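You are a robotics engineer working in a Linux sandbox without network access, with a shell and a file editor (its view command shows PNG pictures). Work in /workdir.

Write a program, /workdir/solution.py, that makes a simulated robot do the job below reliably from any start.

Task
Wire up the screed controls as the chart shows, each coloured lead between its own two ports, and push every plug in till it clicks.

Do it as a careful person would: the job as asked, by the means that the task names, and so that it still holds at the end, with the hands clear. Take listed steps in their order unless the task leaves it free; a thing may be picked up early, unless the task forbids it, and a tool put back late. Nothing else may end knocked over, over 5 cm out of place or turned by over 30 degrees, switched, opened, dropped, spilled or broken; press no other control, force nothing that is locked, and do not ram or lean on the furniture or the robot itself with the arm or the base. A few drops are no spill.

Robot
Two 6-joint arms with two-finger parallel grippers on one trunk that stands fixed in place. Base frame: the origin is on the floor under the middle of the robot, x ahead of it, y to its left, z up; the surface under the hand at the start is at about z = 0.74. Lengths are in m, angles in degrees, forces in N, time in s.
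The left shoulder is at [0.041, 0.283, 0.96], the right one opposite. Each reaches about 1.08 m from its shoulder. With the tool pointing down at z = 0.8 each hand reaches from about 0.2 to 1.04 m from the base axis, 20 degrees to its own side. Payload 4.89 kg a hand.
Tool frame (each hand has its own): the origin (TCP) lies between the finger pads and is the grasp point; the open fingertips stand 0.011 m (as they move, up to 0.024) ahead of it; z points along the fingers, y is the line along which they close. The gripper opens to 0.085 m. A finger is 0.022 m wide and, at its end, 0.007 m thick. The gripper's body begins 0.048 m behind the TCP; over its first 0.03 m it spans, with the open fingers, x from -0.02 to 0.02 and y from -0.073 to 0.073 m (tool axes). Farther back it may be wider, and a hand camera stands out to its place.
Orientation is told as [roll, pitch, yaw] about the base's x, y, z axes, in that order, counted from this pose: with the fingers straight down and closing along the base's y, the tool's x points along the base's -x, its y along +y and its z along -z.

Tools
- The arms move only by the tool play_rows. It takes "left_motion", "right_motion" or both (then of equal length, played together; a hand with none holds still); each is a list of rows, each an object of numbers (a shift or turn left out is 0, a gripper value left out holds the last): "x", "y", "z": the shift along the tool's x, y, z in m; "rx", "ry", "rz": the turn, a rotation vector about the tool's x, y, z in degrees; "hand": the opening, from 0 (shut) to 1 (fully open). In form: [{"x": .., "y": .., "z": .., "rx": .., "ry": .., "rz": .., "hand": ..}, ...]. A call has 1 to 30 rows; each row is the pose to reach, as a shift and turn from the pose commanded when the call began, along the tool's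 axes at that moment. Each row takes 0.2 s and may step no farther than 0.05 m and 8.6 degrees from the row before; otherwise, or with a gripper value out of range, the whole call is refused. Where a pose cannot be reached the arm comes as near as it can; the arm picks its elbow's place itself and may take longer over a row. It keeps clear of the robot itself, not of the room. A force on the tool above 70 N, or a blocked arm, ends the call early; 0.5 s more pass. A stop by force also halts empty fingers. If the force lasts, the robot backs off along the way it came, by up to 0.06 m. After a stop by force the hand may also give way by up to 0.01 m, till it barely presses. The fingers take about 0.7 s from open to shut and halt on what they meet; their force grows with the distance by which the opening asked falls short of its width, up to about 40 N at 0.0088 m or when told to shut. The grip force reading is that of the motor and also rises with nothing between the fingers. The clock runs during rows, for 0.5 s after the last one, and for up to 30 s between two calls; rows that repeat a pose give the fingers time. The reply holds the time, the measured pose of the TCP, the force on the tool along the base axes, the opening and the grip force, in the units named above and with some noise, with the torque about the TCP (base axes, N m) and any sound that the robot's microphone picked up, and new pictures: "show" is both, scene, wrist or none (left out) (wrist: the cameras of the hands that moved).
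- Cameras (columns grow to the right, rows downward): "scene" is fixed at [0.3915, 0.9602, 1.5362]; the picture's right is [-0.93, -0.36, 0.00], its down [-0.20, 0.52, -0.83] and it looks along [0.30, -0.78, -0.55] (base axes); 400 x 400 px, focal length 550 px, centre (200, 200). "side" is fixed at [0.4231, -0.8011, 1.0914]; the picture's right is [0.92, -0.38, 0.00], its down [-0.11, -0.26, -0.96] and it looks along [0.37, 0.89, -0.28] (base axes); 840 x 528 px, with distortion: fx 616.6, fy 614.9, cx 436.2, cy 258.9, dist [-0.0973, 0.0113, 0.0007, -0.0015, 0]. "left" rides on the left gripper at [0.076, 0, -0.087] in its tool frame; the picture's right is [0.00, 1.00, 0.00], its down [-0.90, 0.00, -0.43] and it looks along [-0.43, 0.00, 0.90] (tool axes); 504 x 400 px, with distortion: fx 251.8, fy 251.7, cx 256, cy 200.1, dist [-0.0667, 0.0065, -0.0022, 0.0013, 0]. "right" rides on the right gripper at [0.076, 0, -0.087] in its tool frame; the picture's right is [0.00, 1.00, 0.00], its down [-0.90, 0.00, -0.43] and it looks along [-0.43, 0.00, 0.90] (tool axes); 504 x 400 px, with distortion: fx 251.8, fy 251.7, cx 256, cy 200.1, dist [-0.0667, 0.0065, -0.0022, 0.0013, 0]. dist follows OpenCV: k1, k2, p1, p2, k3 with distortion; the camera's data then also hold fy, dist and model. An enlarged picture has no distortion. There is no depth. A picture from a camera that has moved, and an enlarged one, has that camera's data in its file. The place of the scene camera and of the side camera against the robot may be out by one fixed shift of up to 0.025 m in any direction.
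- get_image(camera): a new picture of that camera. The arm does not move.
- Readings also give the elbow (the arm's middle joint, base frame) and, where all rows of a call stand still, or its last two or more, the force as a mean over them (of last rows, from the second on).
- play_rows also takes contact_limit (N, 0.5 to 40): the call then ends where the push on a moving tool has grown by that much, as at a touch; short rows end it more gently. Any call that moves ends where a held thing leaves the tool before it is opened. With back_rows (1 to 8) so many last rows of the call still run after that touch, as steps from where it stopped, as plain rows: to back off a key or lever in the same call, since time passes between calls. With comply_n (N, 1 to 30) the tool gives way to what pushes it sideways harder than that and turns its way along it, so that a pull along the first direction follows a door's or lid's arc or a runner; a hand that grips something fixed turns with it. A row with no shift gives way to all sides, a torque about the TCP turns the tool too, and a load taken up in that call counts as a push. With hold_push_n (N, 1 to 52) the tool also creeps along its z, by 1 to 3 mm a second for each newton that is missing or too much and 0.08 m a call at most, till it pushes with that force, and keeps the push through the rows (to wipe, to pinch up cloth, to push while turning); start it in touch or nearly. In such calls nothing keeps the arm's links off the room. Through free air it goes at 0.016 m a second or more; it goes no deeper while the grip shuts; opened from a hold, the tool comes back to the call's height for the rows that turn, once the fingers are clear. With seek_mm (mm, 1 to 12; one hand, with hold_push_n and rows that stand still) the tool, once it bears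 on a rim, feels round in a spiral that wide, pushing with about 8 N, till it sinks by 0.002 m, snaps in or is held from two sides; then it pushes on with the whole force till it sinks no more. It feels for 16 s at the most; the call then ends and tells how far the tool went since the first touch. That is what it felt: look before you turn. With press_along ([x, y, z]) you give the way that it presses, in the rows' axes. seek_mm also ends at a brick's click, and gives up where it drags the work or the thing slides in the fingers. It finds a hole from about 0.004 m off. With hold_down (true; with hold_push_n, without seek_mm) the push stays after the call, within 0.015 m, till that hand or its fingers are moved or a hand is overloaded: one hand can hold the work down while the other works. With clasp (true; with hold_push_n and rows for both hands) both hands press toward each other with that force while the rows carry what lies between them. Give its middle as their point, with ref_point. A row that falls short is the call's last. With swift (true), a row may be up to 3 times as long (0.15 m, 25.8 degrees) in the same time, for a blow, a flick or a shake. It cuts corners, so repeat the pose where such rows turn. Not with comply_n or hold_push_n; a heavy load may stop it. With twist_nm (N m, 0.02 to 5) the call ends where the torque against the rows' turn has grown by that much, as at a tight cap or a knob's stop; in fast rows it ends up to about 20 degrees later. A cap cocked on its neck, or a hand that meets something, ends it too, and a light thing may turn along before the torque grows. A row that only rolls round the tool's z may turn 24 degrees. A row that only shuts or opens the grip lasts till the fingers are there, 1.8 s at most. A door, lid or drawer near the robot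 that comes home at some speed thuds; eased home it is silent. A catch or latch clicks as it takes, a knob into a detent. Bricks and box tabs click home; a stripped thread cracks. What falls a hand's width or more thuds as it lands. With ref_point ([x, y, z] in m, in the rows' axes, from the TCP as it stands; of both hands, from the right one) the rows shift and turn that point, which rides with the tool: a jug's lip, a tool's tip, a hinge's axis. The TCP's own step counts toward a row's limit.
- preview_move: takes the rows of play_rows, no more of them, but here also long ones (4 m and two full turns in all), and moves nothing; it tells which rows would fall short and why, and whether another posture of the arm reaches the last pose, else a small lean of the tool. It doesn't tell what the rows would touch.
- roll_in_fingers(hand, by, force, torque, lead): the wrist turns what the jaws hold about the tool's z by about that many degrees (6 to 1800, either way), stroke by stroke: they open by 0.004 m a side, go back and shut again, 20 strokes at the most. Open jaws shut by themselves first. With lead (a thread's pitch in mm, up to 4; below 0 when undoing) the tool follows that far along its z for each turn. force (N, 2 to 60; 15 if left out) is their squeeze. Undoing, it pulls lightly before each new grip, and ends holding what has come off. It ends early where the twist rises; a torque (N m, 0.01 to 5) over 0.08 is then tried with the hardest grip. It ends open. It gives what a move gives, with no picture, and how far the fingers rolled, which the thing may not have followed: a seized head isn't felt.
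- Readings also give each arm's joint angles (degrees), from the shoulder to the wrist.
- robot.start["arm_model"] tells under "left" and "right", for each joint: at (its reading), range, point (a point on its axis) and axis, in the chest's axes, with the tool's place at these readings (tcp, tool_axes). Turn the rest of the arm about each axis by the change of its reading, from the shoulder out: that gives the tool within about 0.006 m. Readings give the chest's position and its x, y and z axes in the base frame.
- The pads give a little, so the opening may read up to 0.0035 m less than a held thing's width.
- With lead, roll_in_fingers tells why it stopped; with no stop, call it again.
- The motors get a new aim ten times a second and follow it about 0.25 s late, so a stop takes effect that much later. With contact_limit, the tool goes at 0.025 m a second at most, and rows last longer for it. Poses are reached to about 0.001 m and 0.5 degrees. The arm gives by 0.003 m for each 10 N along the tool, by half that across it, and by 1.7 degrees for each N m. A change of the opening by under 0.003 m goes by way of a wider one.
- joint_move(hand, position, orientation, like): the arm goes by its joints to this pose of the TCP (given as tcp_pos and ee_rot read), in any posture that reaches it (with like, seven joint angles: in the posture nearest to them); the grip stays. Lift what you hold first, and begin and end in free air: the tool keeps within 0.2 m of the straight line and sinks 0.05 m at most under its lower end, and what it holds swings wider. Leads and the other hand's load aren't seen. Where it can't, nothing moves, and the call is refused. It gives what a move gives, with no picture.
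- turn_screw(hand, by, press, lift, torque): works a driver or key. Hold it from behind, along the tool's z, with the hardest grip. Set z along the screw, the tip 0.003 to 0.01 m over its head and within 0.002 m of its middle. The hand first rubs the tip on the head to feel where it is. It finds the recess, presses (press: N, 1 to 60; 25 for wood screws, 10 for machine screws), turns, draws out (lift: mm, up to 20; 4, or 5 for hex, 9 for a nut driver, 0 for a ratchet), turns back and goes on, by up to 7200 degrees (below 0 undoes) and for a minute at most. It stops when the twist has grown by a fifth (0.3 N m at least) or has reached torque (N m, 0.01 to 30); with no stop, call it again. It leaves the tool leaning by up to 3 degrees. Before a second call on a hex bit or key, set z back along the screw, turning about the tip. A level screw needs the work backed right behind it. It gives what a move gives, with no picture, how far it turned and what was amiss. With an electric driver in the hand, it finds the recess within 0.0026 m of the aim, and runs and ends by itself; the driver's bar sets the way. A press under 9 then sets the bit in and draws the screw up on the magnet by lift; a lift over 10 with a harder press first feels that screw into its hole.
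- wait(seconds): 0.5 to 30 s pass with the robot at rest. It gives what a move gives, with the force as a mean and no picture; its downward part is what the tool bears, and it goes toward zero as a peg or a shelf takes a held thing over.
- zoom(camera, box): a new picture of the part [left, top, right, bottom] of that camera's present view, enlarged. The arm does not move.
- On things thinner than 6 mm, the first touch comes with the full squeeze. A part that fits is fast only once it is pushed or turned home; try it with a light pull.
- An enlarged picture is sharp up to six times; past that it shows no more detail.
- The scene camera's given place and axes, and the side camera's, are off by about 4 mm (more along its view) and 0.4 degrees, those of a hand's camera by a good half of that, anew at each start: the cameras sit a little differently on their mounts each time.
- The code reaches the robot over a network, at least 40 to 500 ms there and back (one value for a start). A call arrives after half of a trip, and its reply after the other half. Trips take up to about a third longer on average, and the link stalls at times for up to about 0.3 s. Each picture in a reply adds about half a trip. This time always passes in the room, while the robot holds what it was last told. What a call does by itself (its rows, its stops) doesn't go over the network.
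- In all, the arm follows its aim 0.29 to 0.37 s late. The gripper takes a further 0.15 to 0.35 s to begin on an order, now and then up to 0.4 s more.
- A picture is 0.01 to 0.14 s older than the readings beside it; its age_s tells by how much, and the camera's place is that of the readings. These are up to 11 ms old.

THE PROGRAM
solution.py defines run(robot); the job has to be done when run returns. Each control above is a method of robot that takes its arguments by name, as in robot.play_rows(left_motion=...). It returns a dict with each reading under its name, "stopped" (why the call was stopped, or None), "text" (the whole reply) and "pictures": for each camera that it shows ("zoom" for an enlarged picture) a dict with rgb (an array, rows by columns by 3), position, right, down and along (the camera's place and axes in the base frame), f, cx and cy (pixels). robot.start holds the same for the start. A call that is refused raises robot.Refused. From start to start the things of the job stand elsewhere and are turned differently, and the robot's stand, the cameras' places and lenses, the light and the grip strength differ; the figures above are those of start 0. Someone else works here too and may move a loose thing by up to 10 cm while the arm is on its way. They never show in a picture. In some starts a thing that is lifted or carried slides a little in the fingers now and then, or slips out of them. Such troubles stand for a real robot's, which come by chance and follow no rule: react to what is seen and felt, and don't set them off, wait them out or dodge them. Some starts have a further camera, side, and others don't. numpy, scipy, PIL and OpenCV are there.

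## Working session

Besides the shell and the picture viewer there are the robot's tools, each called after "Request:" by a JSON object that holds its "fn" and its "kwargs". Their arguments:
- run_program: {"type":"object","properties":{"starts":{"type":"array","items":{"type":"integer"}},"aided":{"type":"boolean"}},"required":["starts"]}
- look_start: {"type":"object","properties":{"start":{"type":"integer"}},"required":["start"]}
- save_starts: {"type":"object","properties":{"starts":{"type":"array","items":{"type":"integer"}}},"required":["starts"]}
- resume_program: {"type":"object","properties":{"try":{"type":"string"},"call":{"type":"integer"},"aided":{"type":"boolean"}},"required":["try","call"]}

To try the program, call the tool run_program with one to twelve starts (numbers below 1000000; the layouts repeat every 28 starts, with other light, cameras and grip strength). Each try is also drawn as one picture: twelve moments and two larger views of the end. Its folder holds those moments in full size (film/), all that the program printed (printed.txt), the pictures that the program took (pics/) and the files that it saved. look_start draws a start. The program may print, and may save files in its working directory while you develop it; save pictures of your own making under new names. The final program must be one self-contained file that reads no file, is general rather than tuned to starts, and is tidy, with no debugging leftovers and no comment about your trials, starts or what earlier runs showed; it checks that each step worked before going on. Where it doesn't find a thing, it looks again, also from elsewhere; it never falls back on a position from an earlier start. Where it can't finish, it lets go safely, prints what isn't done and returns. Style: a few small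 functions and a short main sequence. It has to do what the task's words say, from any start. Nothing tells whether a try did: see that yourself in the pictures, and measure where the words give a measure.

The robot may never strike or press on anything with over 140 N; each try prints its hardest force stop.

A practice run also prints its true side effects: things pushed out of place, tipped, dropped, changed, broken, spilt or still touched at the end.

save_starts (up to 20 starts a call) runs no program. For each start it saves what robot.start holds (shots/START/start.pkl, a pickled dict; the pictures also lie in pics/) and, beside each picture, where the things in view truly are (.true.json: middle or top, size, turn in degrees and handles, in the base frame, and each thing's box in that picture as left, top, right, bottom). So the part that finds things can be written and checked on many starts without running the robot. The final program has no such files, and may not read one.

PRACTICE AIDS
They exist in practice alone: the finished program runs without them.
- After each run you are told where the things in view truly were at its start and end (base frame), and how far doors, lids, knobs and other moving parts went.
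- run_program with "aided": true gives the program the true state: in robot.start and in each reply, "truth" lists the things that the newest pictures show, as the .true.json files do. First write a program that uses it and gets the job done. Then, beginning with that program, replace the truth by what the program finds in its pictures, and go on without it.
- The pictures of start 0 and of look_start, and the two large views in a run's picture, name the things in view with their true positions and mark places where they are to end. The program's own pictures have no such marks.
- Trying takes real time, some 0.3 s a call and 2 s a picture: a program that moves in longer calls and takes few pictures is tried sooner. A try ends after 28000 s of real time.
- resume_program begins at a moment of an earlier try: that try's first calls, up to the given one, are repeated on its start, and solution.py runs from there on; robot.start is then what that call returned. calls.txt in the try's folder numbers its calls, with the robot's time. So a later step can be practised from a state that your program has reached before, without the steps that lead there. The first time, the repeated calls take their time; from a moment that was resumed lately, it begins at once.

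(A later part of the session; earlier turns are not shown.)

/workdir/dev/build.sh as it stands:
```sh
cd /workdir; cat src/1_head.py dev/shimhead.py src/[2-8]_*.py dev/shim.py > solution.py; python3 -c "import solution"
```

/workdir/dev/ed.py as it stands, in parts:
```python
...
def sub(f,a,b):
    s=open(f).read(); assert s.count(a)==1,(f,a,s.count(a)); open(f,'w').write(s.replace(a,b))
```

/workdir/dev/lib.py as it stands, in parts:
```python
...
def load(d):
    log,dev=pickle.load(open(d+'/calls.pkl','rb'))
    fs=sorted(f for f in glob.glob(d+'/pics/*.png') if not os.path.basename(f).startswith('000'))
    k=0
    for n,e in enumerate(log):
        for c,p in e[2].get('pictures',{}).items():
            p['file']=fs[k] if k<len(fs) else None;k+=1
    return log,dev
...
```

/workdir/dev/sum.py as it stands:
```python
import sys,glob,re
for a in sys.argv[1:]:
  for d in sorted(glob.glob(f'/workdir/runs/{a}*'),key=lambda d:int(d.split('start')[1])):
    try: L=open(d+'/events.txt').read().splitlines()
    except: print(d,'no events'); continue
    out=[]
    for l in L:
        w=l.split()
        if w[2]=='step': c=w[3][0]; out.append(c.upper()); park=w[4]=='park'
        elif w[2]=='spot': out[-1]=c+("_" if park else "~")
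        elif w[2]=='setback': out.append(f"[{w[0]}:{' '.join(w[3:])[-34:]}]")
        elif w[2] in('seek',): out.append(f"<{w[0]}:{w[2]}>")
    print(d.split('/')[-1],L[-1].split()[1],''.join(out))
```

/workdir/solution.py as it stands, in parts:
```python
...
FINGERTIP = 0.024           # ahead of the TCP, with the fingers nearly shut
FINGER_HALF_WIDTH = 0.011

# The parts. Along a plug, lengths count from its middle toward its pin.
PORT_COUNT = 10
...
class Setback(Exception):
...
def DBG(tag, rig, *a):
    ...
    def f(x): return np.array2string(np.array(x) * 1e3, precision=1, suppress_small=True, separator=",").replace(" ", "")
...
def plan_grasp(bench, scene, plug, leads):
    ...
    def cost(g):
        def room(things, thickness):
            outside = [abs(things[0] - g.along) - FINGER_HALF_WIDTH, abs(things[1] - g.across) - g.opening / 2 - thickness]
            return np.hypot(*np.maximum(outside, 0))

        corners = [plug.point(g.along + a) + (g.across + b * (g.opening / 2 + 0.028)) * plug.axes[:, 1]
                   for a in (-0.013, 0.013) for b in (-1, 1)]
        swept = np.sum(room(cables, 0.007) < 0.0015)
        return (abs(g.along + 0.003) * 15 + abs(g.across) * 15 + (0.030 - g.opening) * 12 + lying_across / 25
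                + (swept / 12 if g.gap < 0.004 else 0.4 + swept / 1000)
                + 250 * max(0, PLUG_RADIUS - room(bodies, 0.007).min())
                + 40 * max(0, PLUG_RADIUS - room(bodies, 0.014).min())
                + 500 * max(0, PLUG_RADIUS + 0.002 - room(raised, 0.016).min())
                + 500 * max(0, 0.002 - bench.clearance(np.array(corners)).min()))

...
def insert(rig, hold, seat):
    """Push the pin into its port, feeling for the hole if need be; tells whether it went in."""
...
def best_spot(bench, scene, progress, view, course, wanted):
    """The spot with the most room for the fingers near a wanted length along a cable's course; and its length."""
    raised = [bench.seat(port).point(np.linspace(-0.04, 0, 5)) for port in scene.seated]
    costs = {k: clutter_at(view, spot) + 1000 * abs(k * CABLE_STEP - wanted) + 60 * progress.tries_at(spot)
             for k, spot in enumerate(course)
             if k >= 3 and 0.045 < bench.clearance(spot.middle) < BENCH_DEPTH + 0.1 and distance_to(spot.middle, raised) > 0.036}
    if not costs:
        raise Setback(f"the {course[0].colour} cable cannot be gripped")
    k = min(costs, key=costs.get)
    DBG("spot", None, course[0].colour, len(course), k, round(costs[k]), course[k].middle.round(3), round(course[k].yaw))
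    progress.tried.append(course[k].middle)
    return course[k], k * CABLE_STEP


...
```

View /workdir/runs/017_start97/film.png

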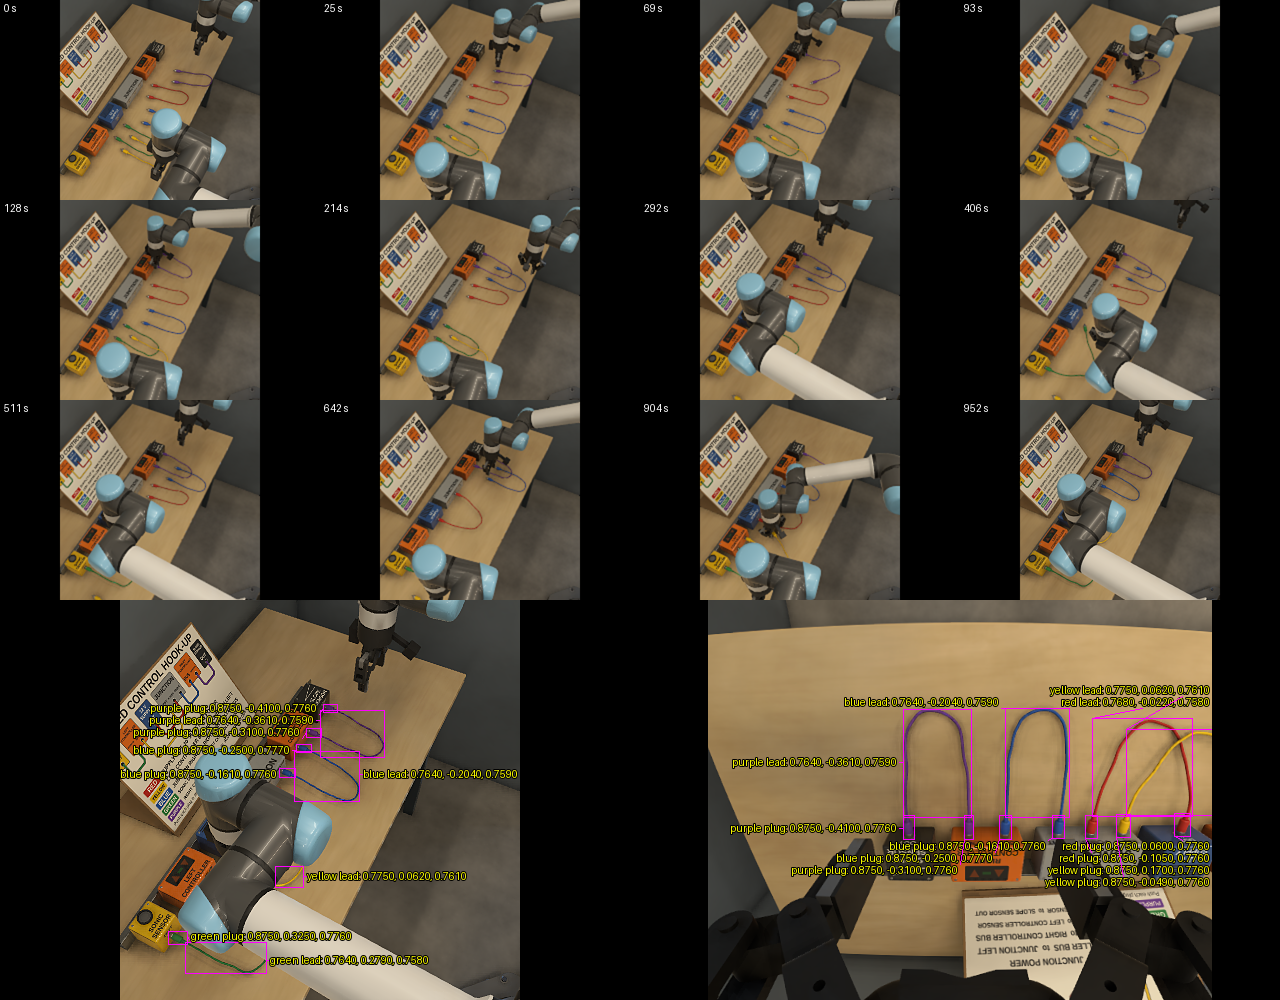

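```bash
cd /workdir; ls runs/017_start97/pics | head -30; grep -n "bench" runs/017_*/events.txt | cut -c1-140
```

```text
000_left.json
000_left.png
000_right.json
000_right.png
000_scene.json
000_scene.png
000_side.json
000_side.png
002_left.json
002_left.png
003_right.json
003_right.png
006_left.json
006_left.png
007_right.json
007_right.png
009_left.json
009_left.png
010_right.json
010_right.png
013_left.json
013_left.png
014_right.json
014_right.png
016_zoom.json
016_zoom.png
019_zoom.json
019_zoom.png
020_zoom.json
020_zoom.png
runs/017_start105/events.txt:1:14 t18.5 bench ggyryrbbpp top 0.7407 yaw 0.00 p0 [889.7,325.,776.7]
runs/017_start106/events.txt:1:14 t14.8 bench ggyryrbbpp top 0.7392 yaw 0.05 p0 [889.4,474.9,775.2]
runs/017_start84/events.txt:1:14 t13.7 bench ggyryrbbpp top 0.7404 yaw -0.02 p0 [890.2,374.6,776.4]
runs/017_start86/events.txt:1:14 t22.3 bench ggyryrbbpp top 0.7403 yaw -0.04 p0 [890.,324.4,776.3]
runs/017_start88/events.txt:1:14 t15.2 bench ggyryrbbpp top 0.7404 yaw 0.01 p0 [889.7,374.9,776.4]
runs/017_start91/events.txt:1:14 t14.4 bench ggyryrbbpp top 0.7401 yaw -0.03 p0 [889.8,374.9,776.1]
runs/017_start92/events.txt:1:14 t18.4 bench ggyryrbbpp top 0.7398 yaw -0.01 p0 [890.2,476.,775.8]
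runs/017_start93/events.txt:1:15 t15.1 bench ggyryrbbpp top 0.7396 yaw 0.08 p0 [889.1,375.9,775.6]
runs/017_start94/events.txt:1:14 t15.4 bench ggyryrbbpp top 0.7404 yaw 0.06 p0 [889.2,424.6,776.4]
runs/017_start95/events.txt:1:16 t17.4 bench ggyryrbbpp top 0.7395 yaw 0.05 p0 [889.1,424.8,775.5]
runs/017_start96/events.txt:1:14 t17.0 bench ggyryrbbpp top 0.7403 yaw 0.03 p0 [889.6,374.5,776.3]
runs/017_start97/events.txt:1:14 t16.3 bench ggyryrbbpp top 0.7400 yaw -0.01 p0 [889.8,325.8,776.]
```

View /workdir/start0/pics/000_side.png

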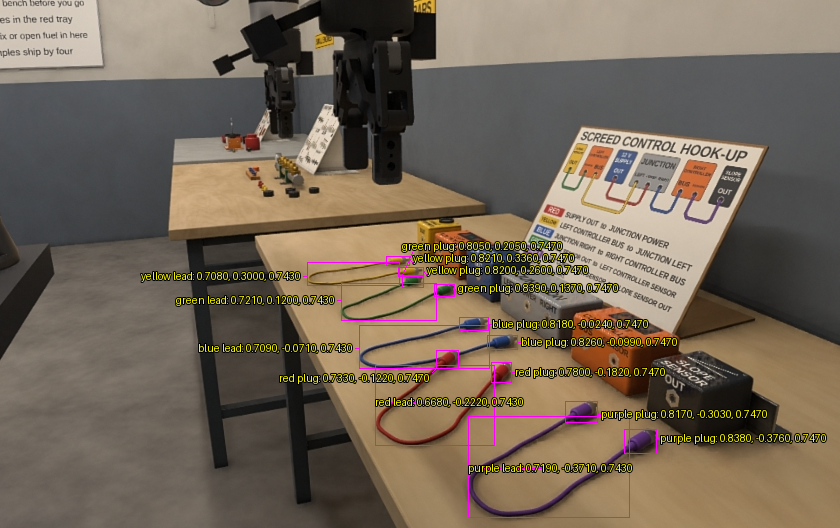

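View /workdir/runs/017_start97/pics/016_zoom.png

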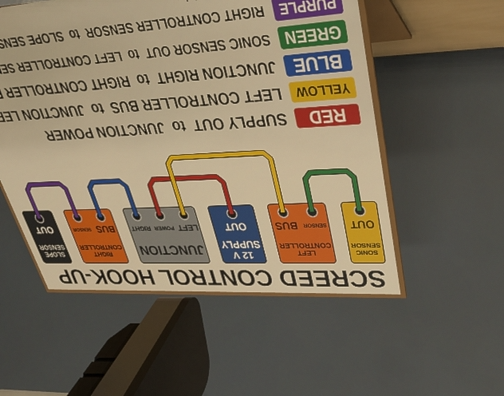

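View /workdir/runs/017_start97/pics/009_left.png

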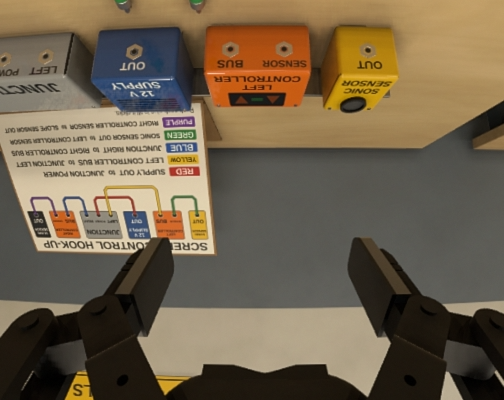

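```bash
cd /workdir; sed -n '/^1[3-9][0-9] /p;/^20[0-9] /p' runs/017_start97/events.txt | cut -c1-210; grep -A4 -B4 seek runs/017_start96/events.txt | cut -c1-210
```

```text
135 t308.5 hold l lean 0 w 0.0148 slide -2.1 true [-1.8,-0.2,0.6] tilt 90
138 t326.4 hold l lean 0 w 0.0144 slide 0.9 true [0.6,-0.5,1.4] tilt 90
142 t334.5 push missing -0.2 ['snap'] F [-0.8, -0.3, -0.3] rot [-0.1, 0.7, -0.2]  the force on the tool changed by as much as 
145 t339.4 press missing -0.3 ['snap'] F [-1.6, 0.1, 1.6] rot [-0.1, 1.0, -0.2] the force on the tool changed by as much as w
150 t346.3 ease left -1.2701 0.0002
157 t355.6 step green ready cost 0.00 relaid 0 | 7+089 b>p | *[845.3,76.4] y-48 s0.96 -> 1
159 t360.5 grasp [-3.,0.,30.,1.5] cost 0.00 sc 0.97 err [1.9,0.1,-0.5] yaw 0 tilt 90
163 t368.2 setback there is no room for the fingers at the green plug
170 t377.8 step green ready cost 1.20 relaid 0 | 7+089 b>p | *[844.8,75.9] y-50 s0.96 -> 1
172 t382.7 grasp [-3.,0.,30.,1.5] cost 0.00 sc 0.97 err [1.7,0.,-0.5] yaw 1 tilt 90
176 t390.4 setback there is no room for the fingers at the green plug
183 t400.3 step green ready cost 2.40 relaid 0 | 7+089 b>p | *[844.8,75.9] y-50 s0.95 -> 1
185 t405.9 spot green 70 3 0 [0.819 0.107 0.747] -50
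196 t426.0 pinch left [-0.2 -0.2  0. ] 0 0.764 0.0034
205 t450.6 step green ready cost 0.00 relaid 1 | 7+089 b>p | *[761.1,204.2] y-46 s0.94 -> 1
207 t455.1 grasp [-3.,0.,30.,1.5] cost 0.00 sc 0.94 err [1.9,0.3,0.5] yaw 0 tilt 90
306 t692.9 grasp [-3.,0.,30.,1.5] cost 0.00 sc 0.98 err [2.8,-0.1,-0.2] yaw 2 tilt 90
315 t706.0 hold l lean 0 w 0.0147 slide -2.5 true [-2.9,-0.3,-0.8] tilt 90
318 t721.8 hold l lean 0 w 0.0147 slide -0.1 true [0.1,-0.5,-0.1] tilt 90
322 t729.1 push missing 9.4 [] F [-2.5, 0.7, 0.4] rot [0.5, 0.6, 0.4]  the force on the tool changed by as much as 
323 t733.0 seek missing 0.4 ['snap'] F [-2.0, 0.1, -0.8] rot [1.4, 2.8, 0.2] it sank and bears again, or is held from two 
326 t738.2 press missing -0.0 ['snap'] F [-1.0, -0.3, -0.3] rot [1.4, 3.0, 0.2] the force on the tool changed by as much as w
329 t742.5 ease left -0.0601 0.0001
336 t752.3 step yellow ready cost 0.53 relaid 0 | 2+01356789 y>r | [780.8,-62.] y3 s0.96 *[771.8,14.3] y0 s0.94 -> 2
338 t758.1 grasp [-3.,0.,30.,1.5] cost 0.00 sc 0.98 err [1.9,-0.5,-0.2] yaw 2 tilt 89
```

```bash
cd /workdir; cat > dev/t12.py <<'E'
import pickle,sys
log,DEV=pickle.load(open(f'runs/{sys.argv[1]}/calls.pkl','rb'))
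for i in range(int(sys.argv[2]),int(sys.argv[3])):
    n,kw,r,who=log[i-1]
    h='left' if 'left_motion' in kw or kw.get('camera')=='left' else 'right'
    print(i,n,who[:3],r['clock'],r[h+'_tcp_pos'],r[h+'_ee_rot'],r[h+'_force'],r[h+'_wrist_torque'],r[h+'_width'],(r['stopped'] or '')[:140])
E
python3 dev/t12.py 017_start97 158 167; python3 dev/t12.py 017_start97 171 178;  ls runs/017_start97/pics | sed -n '/^1[5-7]/p' | grep png
```

```text
158 play_rows ['play', 'move', 'approach'] 360.5 [0.8419, 0.0772, 0.8399] [0.1, 0.4, -47.9] [0.4, 0.0, -0.6] [0.0, -0.01, -0.02] 0.0502 
171 play_rows ['play', 'move', 'approach'] 382.7 [0.8417, 0.0795, 0.8394] [0.0, 0.3, -49.9] [0.2, 0.7, 0.8] [-0.01, 0.0, 0.02] 0.0504 
150_zoom.png
151_zoom.png
152_zoom.png
153_zoom.png
155_zoom.png
164_zoom.png
168_zoom.pngTraceback (most recent call last):
  File "/workdir/dev/t12.py", line 6, in <module>
    print(i,n,who[:3],r['clock'],r[h+'_tcp_pos'],r[h+'_ee_rot'],r[h+'_force'],r[h+'_wrist_torque'],r[h+'_width'],(r['stopped'] or '')[:140])
                      ~^^^^^^^^^
KeyError: 'clock'
Traceback (most recent call last):
  File "/workdir/dev/t12.py", line 6, in <module>
    print(i,n,who[:3],r['clock'],r[h+'_tcp_pos'],r[h+'_ee_rot'],r[h+'_force'],r[h+'_wrist_torque'],r[h+'_width'],(r['stopped'] or '')[:140])
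                      ~^^^^^^^^^
KeyError: 'clock'
```

```bash
cd /workdir; sed -i "s/^    h='left'/    if 'clock' not in r: continue\n    h='left'/" dev/t12.py; python3 dev/t12.py 017_start97 158 167; python3 dev/t12.py 017_start97 171 178; grep -n "" runs/017_start97/calls.txt | sed -n '157,166p' | cut -c1-200
```

```text
158 play_rows ['play', 'move', 'approach'] 360.5 [0.8419, 0.0772, 0.8399] [0.1, 0.4, -47.9] [0.4, 0.0, -0.6] [0.0, -0.01, -0.02] 0.0502 
160 play_rows ['play', 'move', 'come_down'] 362.8 [0.8413, 0.0772, 0.816] [0.2, 0.3, -51.0] [0.2, 0.9, 0.3] [0.0, 0.03, 0.01] 0.0299 
161 play_rows ['play', 'move', 'settle'] 364.1 [0.8413, 0.0772, 0.816] [0.1, 0.3, -51.0] [-2.0, -0.2, 0.9] [0.02, 0.02, 0.04] 0.0299 
162 play_rows ['play', 'move', 'settle'] 365.4 [0.8423, 0.0779, 0.8149] [-0.5, 0.0, -51.0] [0.5, 0.7, 0.5] [-0.02, -0.01, 0.0] 0.0299 
163 play_rows ['play', 'move', 'come_down'] 368.2 [0.842, 0.0778, 0.7746] [-0.4, -0.1, -51.0] [-0.5, -0.5, 0.4] [0.01, -0.05, -0.01] 0.0299 stopped in row 6 (left hand): the force on the tool changed by as much as was asked; the commanded pose now lies on the row's line, as far a
164 play_rows ['play', 'grip', 'let_go'] 369.5 [0.8419, 0.0778, 0.7746] [-0.4, -0.1, -51.0] [-0.3, 0.2, 0.1] [0.0, 0.0, -0.02] 0.026 
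165 play_rows ['play', 'move', 'let_go'] 375.4 [0.8416, 0.0781, 0.8949] [-0.4, -0.1, -51.0] [-0.2, -0.5, 0.2] [-0.03, 0.0, 0.01] 0.026 
166 play_rows ['play', 'move', 'overlook'] 377.8 [0.7275, 0.2229, 1.0457] [-0.2, -0.1, 0.3] [0.2, 0.6, 0.3] [0.03, 0.01, -0.01] 0.0851 
171 play_rows ['play', 'move', 'approach'] 382.7 [0.8417, 0.0795, 0.8394] [0.0, 0.3, -49.9] [0.2, 0.7, 0.8] [-0.01, 0.0, 0.02] 0.0504 
173 play_rows ['play', 'move', 'come_down'] 385.1 [0.841, 0.0793, 0.8155] [0.0, 0.2, -49.8] [0.2, 0.6, 0.5] [-0.02, 0.01, 0.06] 0.0302 
174 play_rows ['play', 'move', 'settle'] 386.3 [0.841, 0.0793, 0.8155] [0.0, 0.3, -49.8] [0.3, 0.5, 0.2] [0.01, -0.01, 0.0] 0.0302 
175 play_rows ['play', 'move', 'settle'] 387.6 [0.8425, 0.078, 0.8154] [0.4, -0.3, -50.3] [1.0, -0.8, -0.4] [0.04, 0.0, 0.03] 0.0302 
176 play_rows ['play', 'move', 'come_down'] 390.4 [0.8438, 0.0773, 0.7769] [0.5, -0.4, -50.3] [-0.9, -0.4, 0.2] [0.0, -0.08, 0.02] 0.0302 stopped in row 6 (left hand): the force on the tool changed by as much as was asked; the commanded pose now lies on the row's line, as far a
177 play_rows ['play', 'grip', 'let_go'] 392.0 [0.8436, 0.0772, 0.7772] [0.1, -0.3, -50.3] [0.3, 0.3, 1.0] [0.0, 0.04, -0.04] 0.026 
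157:157 357.3 s zoom
158:158 360.5 s play_rows
159:159 360.8 s zoom
160:160 362.8 s play_rows
161:161 364.1 s play_rows
162:162 365.4 s play_rows
163:163 368.2 s play_rows
164:164 369.5 s play_rows
165:165 375.4 s play_rows
166:166 377.8 s play_rows
```

View /workdir/runs/017_start97/pics/155_zoom.png

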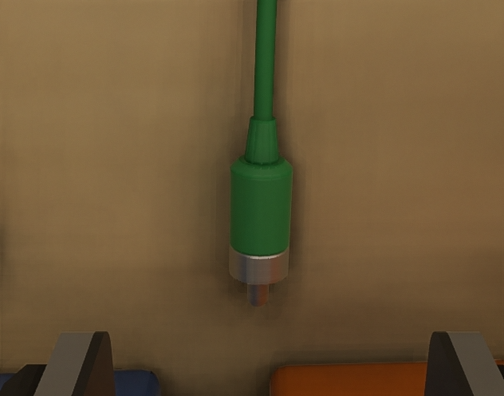

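```bash
cd /workdir; cp -r src dev/src_v4; cat dev/ed.py; python3 - <<'E'
import sys; sys.path.insert(0,'dev')
from ed import *
sub(D,"(g.opening / 2 + 0.028)","(g.opening / 2 + KNUCKLE)")
sub(D,"if k >= 3 and 0.045 <","if k >= 3 and 0.055 <")
sub(H,"FINGER_HALF_WIDTH = 0.011\n","FINGER_HALF_WIDTH = 0.011\nKNUCKLE = 0.040             # how far a finger's linkage stands out from its pad\n")
E
cat > dev/shimfault.py <<'E'


# ======== dev: let go in mid-carry now and then
_run2 = run
def run(robot):
    import inspect
    rng = np.random.default_rng(int(abs(robot.start["left_tcp_pos"][0] * 1e4) + abs(robot.start["right_tcp_pos"][1] * 1e6)))
    left = {"carry": 2, "lay_out": 1}
    class Faulty:
        start = robot.start
        Refused = robot.Refused
        def __getattr__(self, name):
            def call(**kw):
                who = [f.function for f in inspect.stack(0)[1:7]]
                if name == "play_rows" and who[2] == "move" and left.get(who[3]) and "put_down" not in who:
                    key, = [k for k in kw if k.endswith("_motion")]
                    rows = kw[key]
                    if len(rows) > 5 and rng.random() < (0.25 if who[3] == "carry" else 0.4):
                        left[who[3]] -= 1
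                        k = int(rng.integers(max(2, len(rows) // 5), len(rows)))
                        r = robot.play_rows(**{**kw, key: rows[:k]})
                        if r["stopped"]: return r
                        robot.play_rows(**{key: [{"hand": 0.3}] * 2})
                        r = dict(robot.play_rows(**{key: [{"hand": 0}] * 2}))
                        r["stopped"] = "let go by the harness"
                        DBG("fault", None, who[3], k, len(rows), r[key[:-6] + "tcp_pos"], r[key[:-6] + "width"])
                        return r
                return getattr(robot, name)(**kw)
            return call
    _run2(Faulty())
E
sh dev/build.sh; cat dev/shimfault.py >> solution.py; python3 -c "import solution"; sed -i "s/        elif w\[2\] in('seek',)/        elif w[2] in('seek','fault')/" dev/sum.py
```

```text
H,S,R,V,D,P=['/workdir/src/'+n for n in('1_head.py','2_see.py','3_rig.py','4_survey.py','5_hands.py','6_plan.py')]
def sub(f,a,b):
    s=open(f).read(); assert s.count(a)==1,(f,a,s.count(a)); open(f,'w').write(s.replace(a,b))
```

Request:
{"fn": "run_program", "kwargs": {"starts": [108,109,110,111,113,115,117,118,126,128,130,135], "aided": true}}

```text
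start 108: the program ran to its end; ended at 1002 s after 482 calls; force stops 0; side effects: none; picture: runs/018_start108/film.png
truly, at the start (base frame, m): red lead middle [0.638, -0.126, 0.745]; red plug middle [0.74, -0.065, 0.747], turned -75.0 degrees; red plug middle [0.755, -0.138, 0.747], turned -77.0 degrees; yellow lead middle [0.669, 0.312, 0.743]; yellow plug middle [0.769, 0.377, 0.747], turned -76.0 degrees; yellow plug middle [0.788, 0.304, 0.747], turned -76.0 degrees; blue lead middle [0.676, -0.036, 0.743]; blue plug middle [0.763, 0.056, 0.747], turned -61.0 degrees; blue plug middle [0.787, -0.022, 0.747], turned -58.0 degrees; green lead middle [0.703, 0.176, 0.743]; green plug middle [0.815, 0.217, 0.747], turned -88.0 degrees; green plug middle [0.817, 0.141, 0.747], turned -88.0 degrees; purple lead middle [0.715, -0.214, 0.743]; purple plug middle [0.827, -0.172, 0.747], turned -88.0 degrees; purple plug middle [0.829, -0.248, 0.747], turned -88.0 degrees
truly, at the end (base frame, m): red lead middle [0.768, 0.027, 0.758]; red plug middle [0.875, 0.11, 0.776], turned -90.0 degrees; red plug middle [0.875, -0.055, 0.776], turned -90.0 degrees; yellow lead middle [0.775, 0.111, 0.76]; yellow plug middle [0.875, 0.22, 0.776], turned -90.0 degrees; yellow plug middle [0.875, 0.001, 0.776], turned -90.0 degrees; blue lead middle [0.764, -0.157, 0.759]; blue plug middle [0.875, -0.111, 0.776], turned -90.0 degrees; blue plug middle [0.875, -0.2, 0.776], turned -90.0 degrees; green lead middle [0.764, 0.329, 0.758]; green plug middle [0.875, 0.375, 0.776], turned -90.0 degrees; green plug middle [0.875, 0.28, 0.776], turned -90.0 degrees; purple lead middle [0.764, -0.312, 0.758]; purple plug middle [0.875, -0.26, 0.776], turned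 -90.0 degrees; purple plug middle [0.875, -0.36, 0.776], turned -90.0 degrees
Looking again: the blue lead was caught or lost on the way.
Looking again: the yellow lead was caught or lost on the way.
Looking again: the green lead was caught or lost on the way.
Looking again: the green lead was caught or lost on the way.
All ten plugs have clicked into their ports.

start 109: the program ran to its end; ended at 1029 s after 488 calls; force stops 0; side effects: none; picture: runs/018_start109/film.png
truly, at the start (base frame, m): red lead middle [0.691, -0.183, 0.743]; red plug middle [0.786, -0.112, 0.747], turned -72.0 degrees; red plug middle [0.81, -0.185, 0.747], turned -72.0 degrees; yellow lead middle [0.621, 0.232, 0.743]; yellow plug middle [0.72, 0.3, 0.747], turned -74.0 degrees; yellow plug middle [0.74, 0.227, 0.747], turned -74.0 degrees; blue lead middle [0.705, 0.025, 0.743]; blue plug middle [0.822, 0.058, 0.747], turned -96.0 degrees; blue plug middle [0.814, -0.017, 0.747], turned -96.0 degrees; green lead middle [0.617, 0.124, 0.743]; green plug middle [0.734, 0.146, 0.747], turned -98.0 degrees; green plug middle [0.724, 0.071, 0.747], turned -98.0 degrees; purple lead middle [0.679, -0.294, 0.743]; purple plug middle [0.789, -0.246, 0.747], turned -85.0 degrees; purple plug middle [0.795, -0.322, 0.747], turned -85.0 degrees
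truly, at the end (base frame, m): red lead middle [0.768, 0.029, 0.759]; red plug middle [0.875, 0.11, 0.776], turned -90.0 degrees; red plug middle [0.874, -0.055, 0.777], turned -91.0 degrees; yellow lead middle [0.775, 0.111, 0.758]; yellow plug middle [0.875, 0.22, 0.776], turned -90.0 degrees; yellow plug middle [0.875, 0.001, 0.776], turned -90.0 degrees; blue lead middle [0.765, -0.161, 0.757]; blue plug middle [0.875, -0.111, 0.776], turned -90.0 degrees; blue plug middle [0.875, -0.2, 0.776], turned -90.0 degrees; green lead middle [0.764, 0.326, 0.758]; green plug middle [0.875, 0.375, 0.776], turned -90.0 degrees; green plug middle [0.875, 0.28, 0.776], turned -90.0 degrees; purple lead middle [0.764, -0.309, 0.758]; purple plug middle [0.875, -0.26, 0.776], turned -90.0 degrees; purple plug middle [0.875, -0.36, 0.776], turned -90.0 degrees
Looking again: the red lead was caught or lost on the way.
Looking again: the blue lead was caught or lost on the way.
Looking again: the yellow lead was caught or lost on the way.
All ten plugs have clicked into their ports.

start 110: the program ran to its end; ended at 866 s after 414 calls; force stops 0; side effects: none; picture: runs/018_start110/film.png
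truly, at the start (base frame, m): red lead middle [0.719, -0.232, 0.743]; red plug middle [0.803, -0.148, 0.747], turned -64.0 degrees; red plug middle [0.836, -0.216, 0.747], turned -64.0 degrees; yellow lead middle [0.583, 0.283, 0.741]; yellow plug middle [0.702, 0.29, 0.747], turned -106.0 degrees; yellow plug middle [0.682, 0.216, 0.747], turned -106.0 degrees; blue lead middle [0.695, -0.049, 0.743]; blue plug middle [0.796, 0.015, 0.747], turned -76.0 degrees; blue plug middle [0.814, -0.058, 0.747], turned -76.0 degrees; green lead middle [0.613, 0.046, 0.743]; green plug middle [0.69, 0.136, 0.747], turned -59.0 degrees; green plug middle [0.729, 0.071, 0.747], turned -59.0 degrees; purple lead middle [0.712, -0.351, 0.743]; purple plug middle [0.808, -0.279, 0.747], turned -72.0 degrees; purple plug middle [0.831, -0.352, 0.747], turned -72.0 degrees
truly, at the end (base frame, m): red lead middle [0.768, 0.029, 0.759]; red plug middle [0.875, 0.11, 0.776], turned -89.0 degrees; red plug middle [0.874, -0.055, 0.777], turned -91.0 degrees; yellow lead middle [0.775, 0.112, 0.758]; yellow plug middle [0.875, 0.22, 0.776], turned -90.0 degrees; yellow plug middle [0.875, 0.001, 0.776], turned -90.0 degrees; blue lead middle [0.764, -0.153, 0.757]; blue plug middle [0.875, -0.111, 0.776], turned -90.0 degrees; blue plug middle [0.875, -0.2, 0.776], turned -90.0 degrees; green lead middle [0.764, 0.326, 0.758]; green plug middle [0.875, 0.375, 0.776], turned -90.0 degrees; green plug middle [0.875, 0.28, 0.776], turned -90.0 degrees; purple lead middle [0.764, -0.309, 0.758]; purple plug middle [0.875, -0.26, 0.776], turned -90.0 degrees; purple plug middle [0.875, -0.36, 0.776], turned -90.0 degrees
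Looking again: the purple lead was caught or lost on the way.
Looking again: the purple lead was caught or lost on the way.
All ten plugs have clicked into their ports.

start 111: the program ran to its end; ended at 977 s after 473 calls; force stops 0; side effects: none; picture: runs/018_start111/film.png
truly, at the start (base frame, m): red lead middle [0.729, -0.175, 0.743]; red plug middle [0.841, -0.135, 0.747], turned -89.0 degrees; red plug middle [0.842, -0.211, 0.747], turned -89.0 degrees; yellow lead middle [0.641, 0.232, 0.743]; yellow plug middle [0.757, 0.273, 0.747], turned -87.0 degrees; yellow plug middle [0.752, 0.199, 0.747], turned -89.0 degrees; blue lead middle [0.668, -0.019, 0.743]; blue plug middle [0.78, 0.027, 0.747], turned -89.0 degrees; blue plug middle [0.781, -0.049, 0.747], turned -89.0 degrees; green lead middle [0.604, 0.125, 0.743]; green plug middle [0.72, 0.098, 0.747], turned -121.0 degrees; green plug middle [0.682, 0.036, 0.747], turned -122.0 degrees; purple lead middle [0.659, -0.406, 0.743]; purple plug middle [0.757, -0.338, 0.747], turned -74.0 degrees; purple plug middle [0.778, -0.411, 0.747], turned -74.0 degrees
truly, at the end (base frame, m): red lead middle [0.768, -0.022, 0.757]; red plug middle [0.875, 0.06, 0.776], turned -90.0 degrees; red plug middle [0.875, -0.105, 0.776], turned -90.0 degrees; yellow lead middle [0.776, 0.064, 0.764]; yellow plug middle [0.875, -0.049, 0.776], turned 90.0 degrees; yellow plug middle [0.875, 0.17, 0.776], turned 90.0 degrees; blue lead middle [0.764, -0.21, 0.759]; blue plug middle [0.875, -0.161, 0.776], turned -90.0 degrees; blue plug middle [0.875, -0.25, 0.777], turned -91.0 degrees; green lead middle [0.764, 0.278, 0.759]; green plug middle [0.875, 0.325, 0.776], turned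 -90.0 degrees; green plug middle [0.875, 0.23, 0.776], turned -90.0 degrees; purple lead middle [0.764, -0.36, 0.759]; purple plug middle [0.875, -0.31, 0.776], turned -90.0 degrees; purple plug middle [0.875, -0.41, 0.776], turned -90.0 degrees
Looking again: the purple lead was caught or lost on the way.
Looking again: the red lead was caught or lost on the way.
Looking again: the yellow lead was caught or lost on the way.
All ten plugs have clicked into their ports.

start 113: the program ran to its end; ended at 831 s after 405 calls; force stops 0; side effects: none; picture: runs/018_start113/film.png
truly, at the start (base frame, m): red lead middle [0.728, 0.07, 0.743]; red plug middle [0.844, 0.097, 0.747], turned -96.0 degrees; red plug middle [0.836, 0.021, 0.747], turned -95.0 degrees; yellow lead middle [0.619, 0.38, 0.743]; yellow plug middle [0.714, 0.453, 0.747], turned -71.0 degrees; yellow plug middle [0.738, 0.382, 0.747], turned -71.0 degrees; blue lead middle [0.647, 0.072, 0.744]; blue plug middle [0.754, 0.123, 0.747], turned -85.0 degrees; blue plug middle [0.764, 0.05, 0.748], turned -83.0 degrees; green lead middle [0.658, 0.19, 0.743]; green plug middle [0.738, 0.28, 0.747], turned -60.0 degrees; green plug middle [0.775, 0.214, 0.747], turned -60.0 degrees; purple lead middle [0.611, -0.134, 0.743]; purple plug middle [0.73, -0.136, 0.747], turned -110.0 degrees; purple plug middle [0.704, -0.207, 0.747], turned -110.0 degrees
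truly, at the end (base frame, m): red lead middle [0.768, 0.127, 0.761]; red plug middle [0.875, 0.21, 0.776], turned -90.0 degrees; red plug middle [0.875, 0.045, 0.776], turned -90.0 degrees; yellow lead middle [0.774, 0.211, 0.764]; yellow plug middle [0.875, 0.32, 0.776], turned -90.0 degrees; yellow plug middle [0.875, 0.101, 0.776], turned -90.0 degrees; blue lead middle [0.764, -0.057, 0.758]; blue plug middle [0.875, -0.011, 0.776], turned -90.0 degrees; blue plug middle [0.875, -0.1, 0.776], turned -90.0 degrees; green lead middle [0.764, 0.427, 0.757]; green plug middle [0.875, 0.475, 0.776], turned -90.0 degrees; green plug middle [0.875, 0.38, 0.776], turned -90.0 degrees; purple lead middle [0.764, -0.209, 0.759]; purple plug middle [0.875, -0.16, 0.776], turned -90.0 degrees; purple plug middle [0.875, -0.26, 0.776], turned -90.0 degrees
Looking again: the purple lead was caught or lost on the way.
Looking again: the blue lead was caught or lost on the way.
Looking again: the yellow lead was caught or lost on the way.
All ten plugs have clicked into their ports.

start 115: the program ran to its end; ended at 1114 s after 574 calls; force stops 0; side effects: none; picture: runs/018_start115/film.png
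truly, at the start (base frame, m): red lead middle [0.626, -0.082, 0.743]; red plug middle [0.724, -0.015, 0.747], turned -74.0 degrees; red plug middle [0.745, -0.088, 0.747], turned -74.0 degrees; yellow lead middle [0.681, 0.369, 0.743]; yellow plug middle [0.795, 0.333, 0.747], turned -127.0 degrees; yellow plug middle [0.75, 0.272, 0.747], turned -127.0 degrees; blue lead middle [0.691, -0.019, 0.744]; blue plug middle [0.794, 0.042, 0.747], turned -78.0 degrees; blue plug middle [0.81, -0.033, 0.747], turned -78.0 degrees; green lead middle [0.641, 0.086, 0.743]; green plug middle [0.724, 0.172, 0.747], turned -63.0 degrees; green plug middle [0.759, 0.105, 0.747], turned -63.0 degrees; purple lead middle [0.714, -0.243, 0.743]; purple plug middle [0.823, -0.193, 0.747], turned -84.0 degrees; purple plug middle [0.83, -0.269, 0.747], turned -84.0 degrees
truly, at the end (base frame, m): red lead middle [0.768, 0.027, 0.758]; red plug middle [0.875, 0.11, 0.776], turned -90.0 degrees; red plug middle [0.875, -0.055, 0.776], turned -90.0 degrees; yellow lead middle [0.775, 0.109, 0.759]; yellow plug middle [0.875, 0.22, 0.776], turned -90.0 degrees; yellow plug middle [0.875, 0.001, 0.776], turned -90.0 degrees; blue lead middle [0.764, -0.155, 0.762]; blue plug middle [0.875, -0.2, 0.776], turned 90.0 degrees; blue plug middle [0.875, -0.111, 0.776], turned 90.0 degrees; green lead middle [0.764, 0.328, 0.758]; green plug middle [0.875, 0.375, 0.776], turned -90.0 degrees; green plug middle [0.875, 0.28, 0.776], turned -90.0 degrees; purple lead middle [0.764, -0.311, 0.758]; purple plug middle [0.875, -0.26, 0.776], turned -90.0 degrees; purple plug middle [0.875, -0.36, 0.776], turned -90.0 degrees
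Looking again: the blue lead was caught or lost on the way.
Looking again: the blue cable cannot be gripped.
Looking again: the blue cable cannot be gripped.
Looking again: the blue cable cannot be gripped.
Looking again: there is no room for the fingers at the blue plug.
Looking again: the blue cable cannot be gripped.
Looking again: there is no room for the fingers at the blue plug.
Looking again: the blue cable cannot be gripped.
Looking again: the blue plug is not in the fingers.
Looking again: there is no room for the fingers at the blue plug.
Looking again: there is no room for the fingers at the blue plug.
Looking again: there is no room for the fingers at the blue plug.
Looking again: the yellow lead was caught or lost on the way.
Looking again: the yellow lead was caught or lost on the way.
All ten plugs have clicked into their ports.

start 117: the program ran to its end; ended at 978 s after 463 calls; force stops 0; side effects: none; picture: runs/018_start117/film.png
truly, at the start (base frame, m): red lead middle [0.727, -0.135, 0.743]; red plug middle [0.841, -0.1, 0.747], turned -92.0 degrees; red plug middle [0.838, -0.176, 0.747], turned -92.0 degrees; yellow lead middle [0.706, 0.185, 0.744]; yellow plug middle [0.818, 0.226, 0.747], turned -89.0 degrees; yellow plug middle [0.82, 0.15, 0.747], turned -88.0 degrees; blue lead middle [0.677, 0.048, 0.743]; blue plug middle [0.796, 0.047, 0.747], turned -109.0 degrees; blue plug middle [0.771, -0.025, 0.747], turned -109.0 degrees; green lead middle [0.721, 0.159, 0.743]; green plug middle [0.836, 0.192, 0.747], turned -92.0 degrees; green plug middle [0.831, 0.116, 0.747], turned -93.0 degrees; purple lead middle [0.61, -0.266, 0.743]; purple plug middle [0.73, -0.26, 0.747], turned -106.0 degrees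; purple plug middle [0.709, -0.333, 0.747], turned -106.0 degrees
truly, at the end (base frame, m): red lead middle [0.768, 0.028, 0.758]; red plug middle [0.875, 0.11, 0.776], turned -90.0 degrees; red plug middle [0.875, -0.055, 0.776], turned -90.0 degrees; yellow lead middle [0.775, 0.112, 0.761]; yellow plug middle [0.875, 0.22, 0.776], turned -90.0 degrees; yellow plug middle [0.874, 0.001, 0.777], turned -91.0 degrees; blue lead middle [0.764, -0.155, 0.759]; blue plug middle [0.875, -0.111, 0.776], turned -90.0 degrees; blue plug middle [0.874, -0.2, 0.777], turned -91.0 degrees; green lead middle [0.764, 0.329, 0.758]; green plug middle [0.875, 0.375, 0.776], turned -90.0 degrees; green plug middle [0.875, 0.28, 0.776], turned -90.0 degrees; purple lead middle [0.764, -0.308, 0.759]; purple plug middle [0.875, -0.26, 0.776], turned -90.0 degrees; purple plug middle [0.875, -0.36, 0.776], turned -90.0 degrees
Looking again: the yellow lead was caught or lost on the way.
Looking again: the yellow lead was caught or lost on the way.
Looking again: the yellow lead was caught or lost on the way.
All ten plugs have clicked into their ports.

start 118: the program ran to its end; ended at 1079 s after 478 calls; force stops 0; side effects: none; picture: runs/018_start118/film.png
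truly, at the start (base frame, m): red lead middle [0.713, -0.186, 0.743]; red plug middle [0.827, -0.152, 0.747], turned -92.0 degrees; red plug middle [0.824, -0.228, 0.747], turned -92.0 degrees; yellow lead middle [0.685, 0.321, 0.743]; yellow plug middle [0.799, 0.355, 0.747], turned -92.0 degrees; yellow plug middle [0.796, 0.279, 0.747], turned -92.0 degrees; blue lead middle [0.693, 0.035, 0.743]; blue plug middle [0.812, 0.027, 0.747], turned -113.0 degrees; blue plug middle [0.783, -0.043, 0.747], turned -113.0 degrees; green lead middle [0.576, 0.074, 0.741]; green plug middle [0.694, 0.089, 0.747], turned -101.0 degrees; green plug middle [0.68, 0.015, 0.748], turned -101.0 degrees; purple lead middle [0.657, -0.356, 0.743]; purple plug middle [0.745, -0.276, 0.747], turned -67.0 degrees; purple plug middle [0.775, -0.345, 0.747], turned -67.0 degrees
truly, at the end (base frame, m): red lead middle [0.768, 0.028, 0.758]; red plug middle [0.875, 0.11, 0.776], turned -89.0 degrees; red plug middle [0.875, -0.055, 0.776], turned -89.0 degrees; yellow lead middle [0.775, 0.111, 0.758]; yellow plug middle [0.875, 0.22, 0.776], turned -90.0 degrees; yellow plug middle [0.875, 0.001, 0.776], turned -90.0 degrees; blue lead middle [0.764, -0.154, 0.759]; blue plug middle [0.875, -0.111, 0.776], turned -90.0 degrees; blue plug middle [0.875, -0.2, 0.776], turned -90.0 degrees; green lead middle [0.764, 0.325, 0.759]; green plug middle [0.875, 0.375, 0.776], turned -90.0 degrees; green plug middle [0.875, 0.28, 0.776], turned -90.0 degrees; purple lead middle [0.764, -0.311, 0.758]; purple plug middle [0.875, -0.26, 0.776], turned -90.0 degrees; purple plug middle [0.875, -0.36, 0.776], turned -90.0 degrees
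Looking again: the green lead was caught or lost on the way.
Looking again: the green lead was caught or lost on the way.
Looking again: the red lead was caught or lost on the way.
All ten plugs have clicked into their ports.

start 126: the program ran to its end; ended at 1057 s after 456 calls; force stops 0; side effects: none; picture: runs/018_start126/film.png
truly, at the start (base frame, m): red lead middle [0.639, -0.069, 0.745]; red plug middle [0.735, 0.0, 0.748], turned -77.0 degrees; red plug middle [0.762, -0.079, 0.747], turned -76.0 degrees; yellow lead middle [0.605, 0.407, 0.743]; yellow plug middle [0.722, 0.432, 0.747], turned -96.0 degrees; yellow plug middle [0.713, 0.356, 0.748], turned -97.0 degrees; blue lead middle [0.717, 0.002, 0.743]; blue plug middle [0.822, 0.059, 0.747], turned -80.0 degrees; blue plug middle [0.834, -0.016, 0.747], turned -80.0 degrees; green lead middle [0.709, 0.328, 0.743]; green plug middle [0.827, 0.311, 0.747], turned -117.0 degrees; green plug middle [0.792, 0.243, 0.747], turned -117.0 degrees; purple lead middle [0.701, -0.204, 0.743]; purple plug middle [0.82, -0.218, 0.747], turned -115.0 degrees; purple plug middle [0.787, -0.286, 0.747], turned -115.0 degrees
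truly, at the end (base frame, m): red lead middle [0.768, 0.127, 0.757]; red plug middle [0.875, 0.21, 0.776], turned -90.0 degrees; red plug middle [0.875, 0.045, 0.776], turned -90.0 degrees; yellow lead middle [0.775, 0.212, 0.76]; yellow plug middle [0.875, 0.32, 0.776], turned -90.0 degrees; yellow plug middle [0.875, 0.101, 0.776], turned -90.0 degrees; blue lead middle [0.764, -0.057, 0.759]; blue plug middle [0.875, -0.011, 0.776], turned -90.0 degrees; blue plug middle [0.875, -0.1, 0.776], turned -90.0 degrees; green lead middle [0.764, 0.428, 0.758]; green plug middle [0.875, 0.475, 0.776], turned -90.0 degrees; green plug middle [0.875, 0.38, 0.776], turned -90.0 degrees; purple lead middle [0.764, -0.209, 0.758]; purple plug middle [0.875, -0.16, 0.776], turned -90.0 degrees; purple plug middle [0.875, -0.26, 0.776], turned -90.0 degrees
Looking again: the purple lead was caught or lost on the way.
Looking again: the purple lead was caught or lost on the way.
Looking again: the red lead was caught or lost on the way.
All ten plugs have clicked into their ports.

start 128: the program ran to its end; ended at 1011 s after 475 calls; force stops 0; side effects: none; picture: runs/018_start128/film.png
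truly, at the start (base frame, m): red lead middle [0.691, -0.193, 0.743]; red plug middle [0.792, -0.13, 0.747], turned -77.0 degrees; red plug middle [0.809, -0.204, 0.747], turned -77.0 degrees; yellow lead middle [0.605, 0.158, 0.743]; yellow plug middle [0.699, 0.232, 0.747], turned -70.0 degrees; yellow plug middle [0.724, 0.161, 0.748], turned -70.0 degrees; blue lead middle [0.67, 0.019, 0.743]; blue plug middle [0.784, 0.054, 0.747], turned -91.0 degrees; blue plug middle [0.782, -0.022, 0.747], turned -91.0 degrees; green lead middle [0.692, 0.135, 0.744]; green plug middle [0.803, 0.161, 0.747], turned -91.0 degrees; green plug middle [0.802, 0.085, 0.747], turned -91.0 degrees; purple lead middle [0.597, -0.239, 0.743]; purple plug middle [0.711, -0.209, 0.748], turned -97.0 degrees; purple plug middle [0.709, -0.286, 0.747], turned -94.0 degrees
truly, at the end (base frame, m): red lead middle [0.768, 0.03, 0.759]; red plug middle [0.875, 0.11, 0.776], turned -90.0 degrees; red plug middle [0.874, -0.055, 0.777], turned -91.0 degrees; yellow lead middle [0.775, 0.111, 0.758]; yellow plug middle [0.875, 0.22, 0.776], turned -90.0 degrees; yellow plug middle [0.875, 0.001, 0.776], turned -90.0 degrees; blue lead middle [0.764, -0.154, 0.759]; blue plug middle [0.875, -0.111, 0.776], turned -90.0 degrees; blue plug middle [0.875, -0.2, 0.776], turned -90.0 degrees; green lead middle [0.766, 0.335, 0.758]; green plug middle [0.875, 0.375, 0.776], turned -90.0 degrees; green plug middle [0.875, 0.28, 0.776], turned -90.0 degrees; purple lead middle [0.764, -0.312, 0.758]; purple plug middle [0.875, -0.26, 0.776], turned -90.0 degrees; purple plug middle [0.875, -0.36, 0.776], turned -90.0 degrees
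Looking again: the green lead was caught or lost on the way.
Looking again: the green lead was caught or lost on the way.
Looking again: the green lead was caught or lost on the way.
All ten plugs have clicked into their ports.

start 130: the program ran to its end; ended at 980 s after 454 calls; force stops 0; side effects: none; picture: runs/018_start130/film.png
truly, at the start (base frame, m): red lead middle [0.679, -0.086, 0.745]; red plug middle [0.786, -0.132, 0.747], turned -127.0 degrees; red plug middle [0.759, -0.167, 0.747], turned -119.0 degrees; yellow lead middle [0.619, 0.201, 0.744]; yellow plug middle [0.735, 0.224, 0.747], turned -97.0 degrees; yellow plug middle [0.727, 0.148, 0.748], turned -100.0 degrees; blue lead middle [0.701, -0.032, 0.743]; blue plug middle [0.79, 0.043, 0.747], turned -72.0 degrees; blue plug middle [0.823, -0.026, 0.747], turned -70.0 degrees; green lead middle [0.696, 0.144, 0.743]; green plug middle [0.803, 0.196, 0.747], turned -82.0 degrees; green plug middle [0.813, 0.12, 0.747], turned -83.0 degrees; purple lead middle [0.73, -0.288, 0.743]; purple plug middle [0.847, -0.312, 0.747], turned -120.0 degrees; purple plug middle [0.808, -0.378, 0.747], turned -120.0 degrees
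truly, at the end (base frame, m): red lead middle [0.768, 0.03, 0.762]; red plug middle [0.875, -0.055, 0.776], turned 90.0 degrees; red plug middle [0.875, 0.11, 0.776], turned 90.0 degrees; yellow lead middle [0.775, 0.11, 0.761]; yellow plug middle [0.875, 0.22, 0.776], turned -90.0 degrees; yellow plug middle [0.875, 0.001, 0.776], turned -90.0 degrees; blue lead middle [0.764, -0.157, 0.759]; blue plug middle [0.875, -0.111, 0.776], turned -90.0 degrees; blue plug middle [0.875, -0.2, 0.776], turned -90.0 degrees; green lead middle [0.764, 0.329, 0.759]; green plug middle [0.875, 0.375, 0.776], turned -90.0 degrees; green plug middle [0.875, 0.28, 0.776], turned -90.0 degrees; purple lead middle [0.764, -0.31, 0.759]; purple plug middle [0.875, -0.26, 0.776], turned -90.0 degrees; purple plug middle [0.875, -0.36, 0.776], turned -90.0 degrees
Looking again: the red lead was caught or lost on the way.
Looking again: the blue lead was caught or lost on the way.
Looking again: the blue lead was caught or lost on the way.
All ten plugs have clicked into their ports.

start 135: the program ran to its end; ended at 931 s after 434 calls; force stops 0; side effects: none; picture: runs/018_start135/film.png
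truly, at the start (base frame, m): red lead middle [0.705, -0.179, 0.743]; red plug middle [0.802, -0.109, 0.747], turned -73.0 degrees; red plug middle [0.824, -0.182, 0.747], turned -73.0 degrees; yellow lead middle [0.563, 0.174, 0.742]; yellow plug middle [0.67, 0.227, 0.747], turned -82.0 degrees; yellow plug middle [0.68, 0.149, 0.747], turned -86.0 degrees; blue lead middle [0.674, 0.034, 0.743]; blue plug middle [0.792, 0.05, 0.747], turned -101.0 degrees; blue plug middle [0.777, -0.025, 0.747], turned -101.0 degrees; green lead middle [0.645, 0.122, 0.743]; green plug middle [0.747, 0.17, 0.747], turned -88.0 degrees; green plug middle [0.768, 0.094, 0.747], turned -87.0 degrees; purple lead middle [0.703, -0.31, 0.743]; purple plug middle [0.796, -0.235, 0.747], turned -70.0 degrees; purple plug middle [0.822, -0.306, 0.747], turned -70.0 degrees
truly, at the end (base frame, m): red lead middle [0.768, 0.028, 0.759]; red plug middle [0.875, 0.11, 0.776], turned -90.0 degrees; red plug middle [0.874, -0.055, 0.777], turned -90.0 degrees; yellow lead middle [0.776, 0.11, 0.757]; yellow plug middle [0.875, 0.22, 0.776], turned -90.0 degrees; yellow plug middle [0.875, 0.001, 0.776], turned -90.0 degrees; blue lead middle [0.764, -0.154, 0.759]; blue plug middle [0.875, -0.111, 0.776], turned -90.0 degrees; blue plug middle [0.875, -0.2, 0.776], turned -90.0 degrees; green lead middle [0.764, 0.325, 0.759]; green plug middle [0.875, 0.375, 0.776], turned -89.0 degrees; green plug middle [0.875, 0.28, 0.776], turned -90.0 degrees; purple lead middle [0.764, -0.312, 0.758]; purple plug middle [0.875, -0.26, 0.776], turned -90.0 degrees; purple plug middle [0.875, -0.36, 0.776], turned -90.0 degrees
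Looking again: the green lead was caught or lost on the way.
Looking again: the red lead was caught or lost on the way.
Looking again: the red lead was caught or lost on the way.
All ten plugs have clicked into their ports.
```

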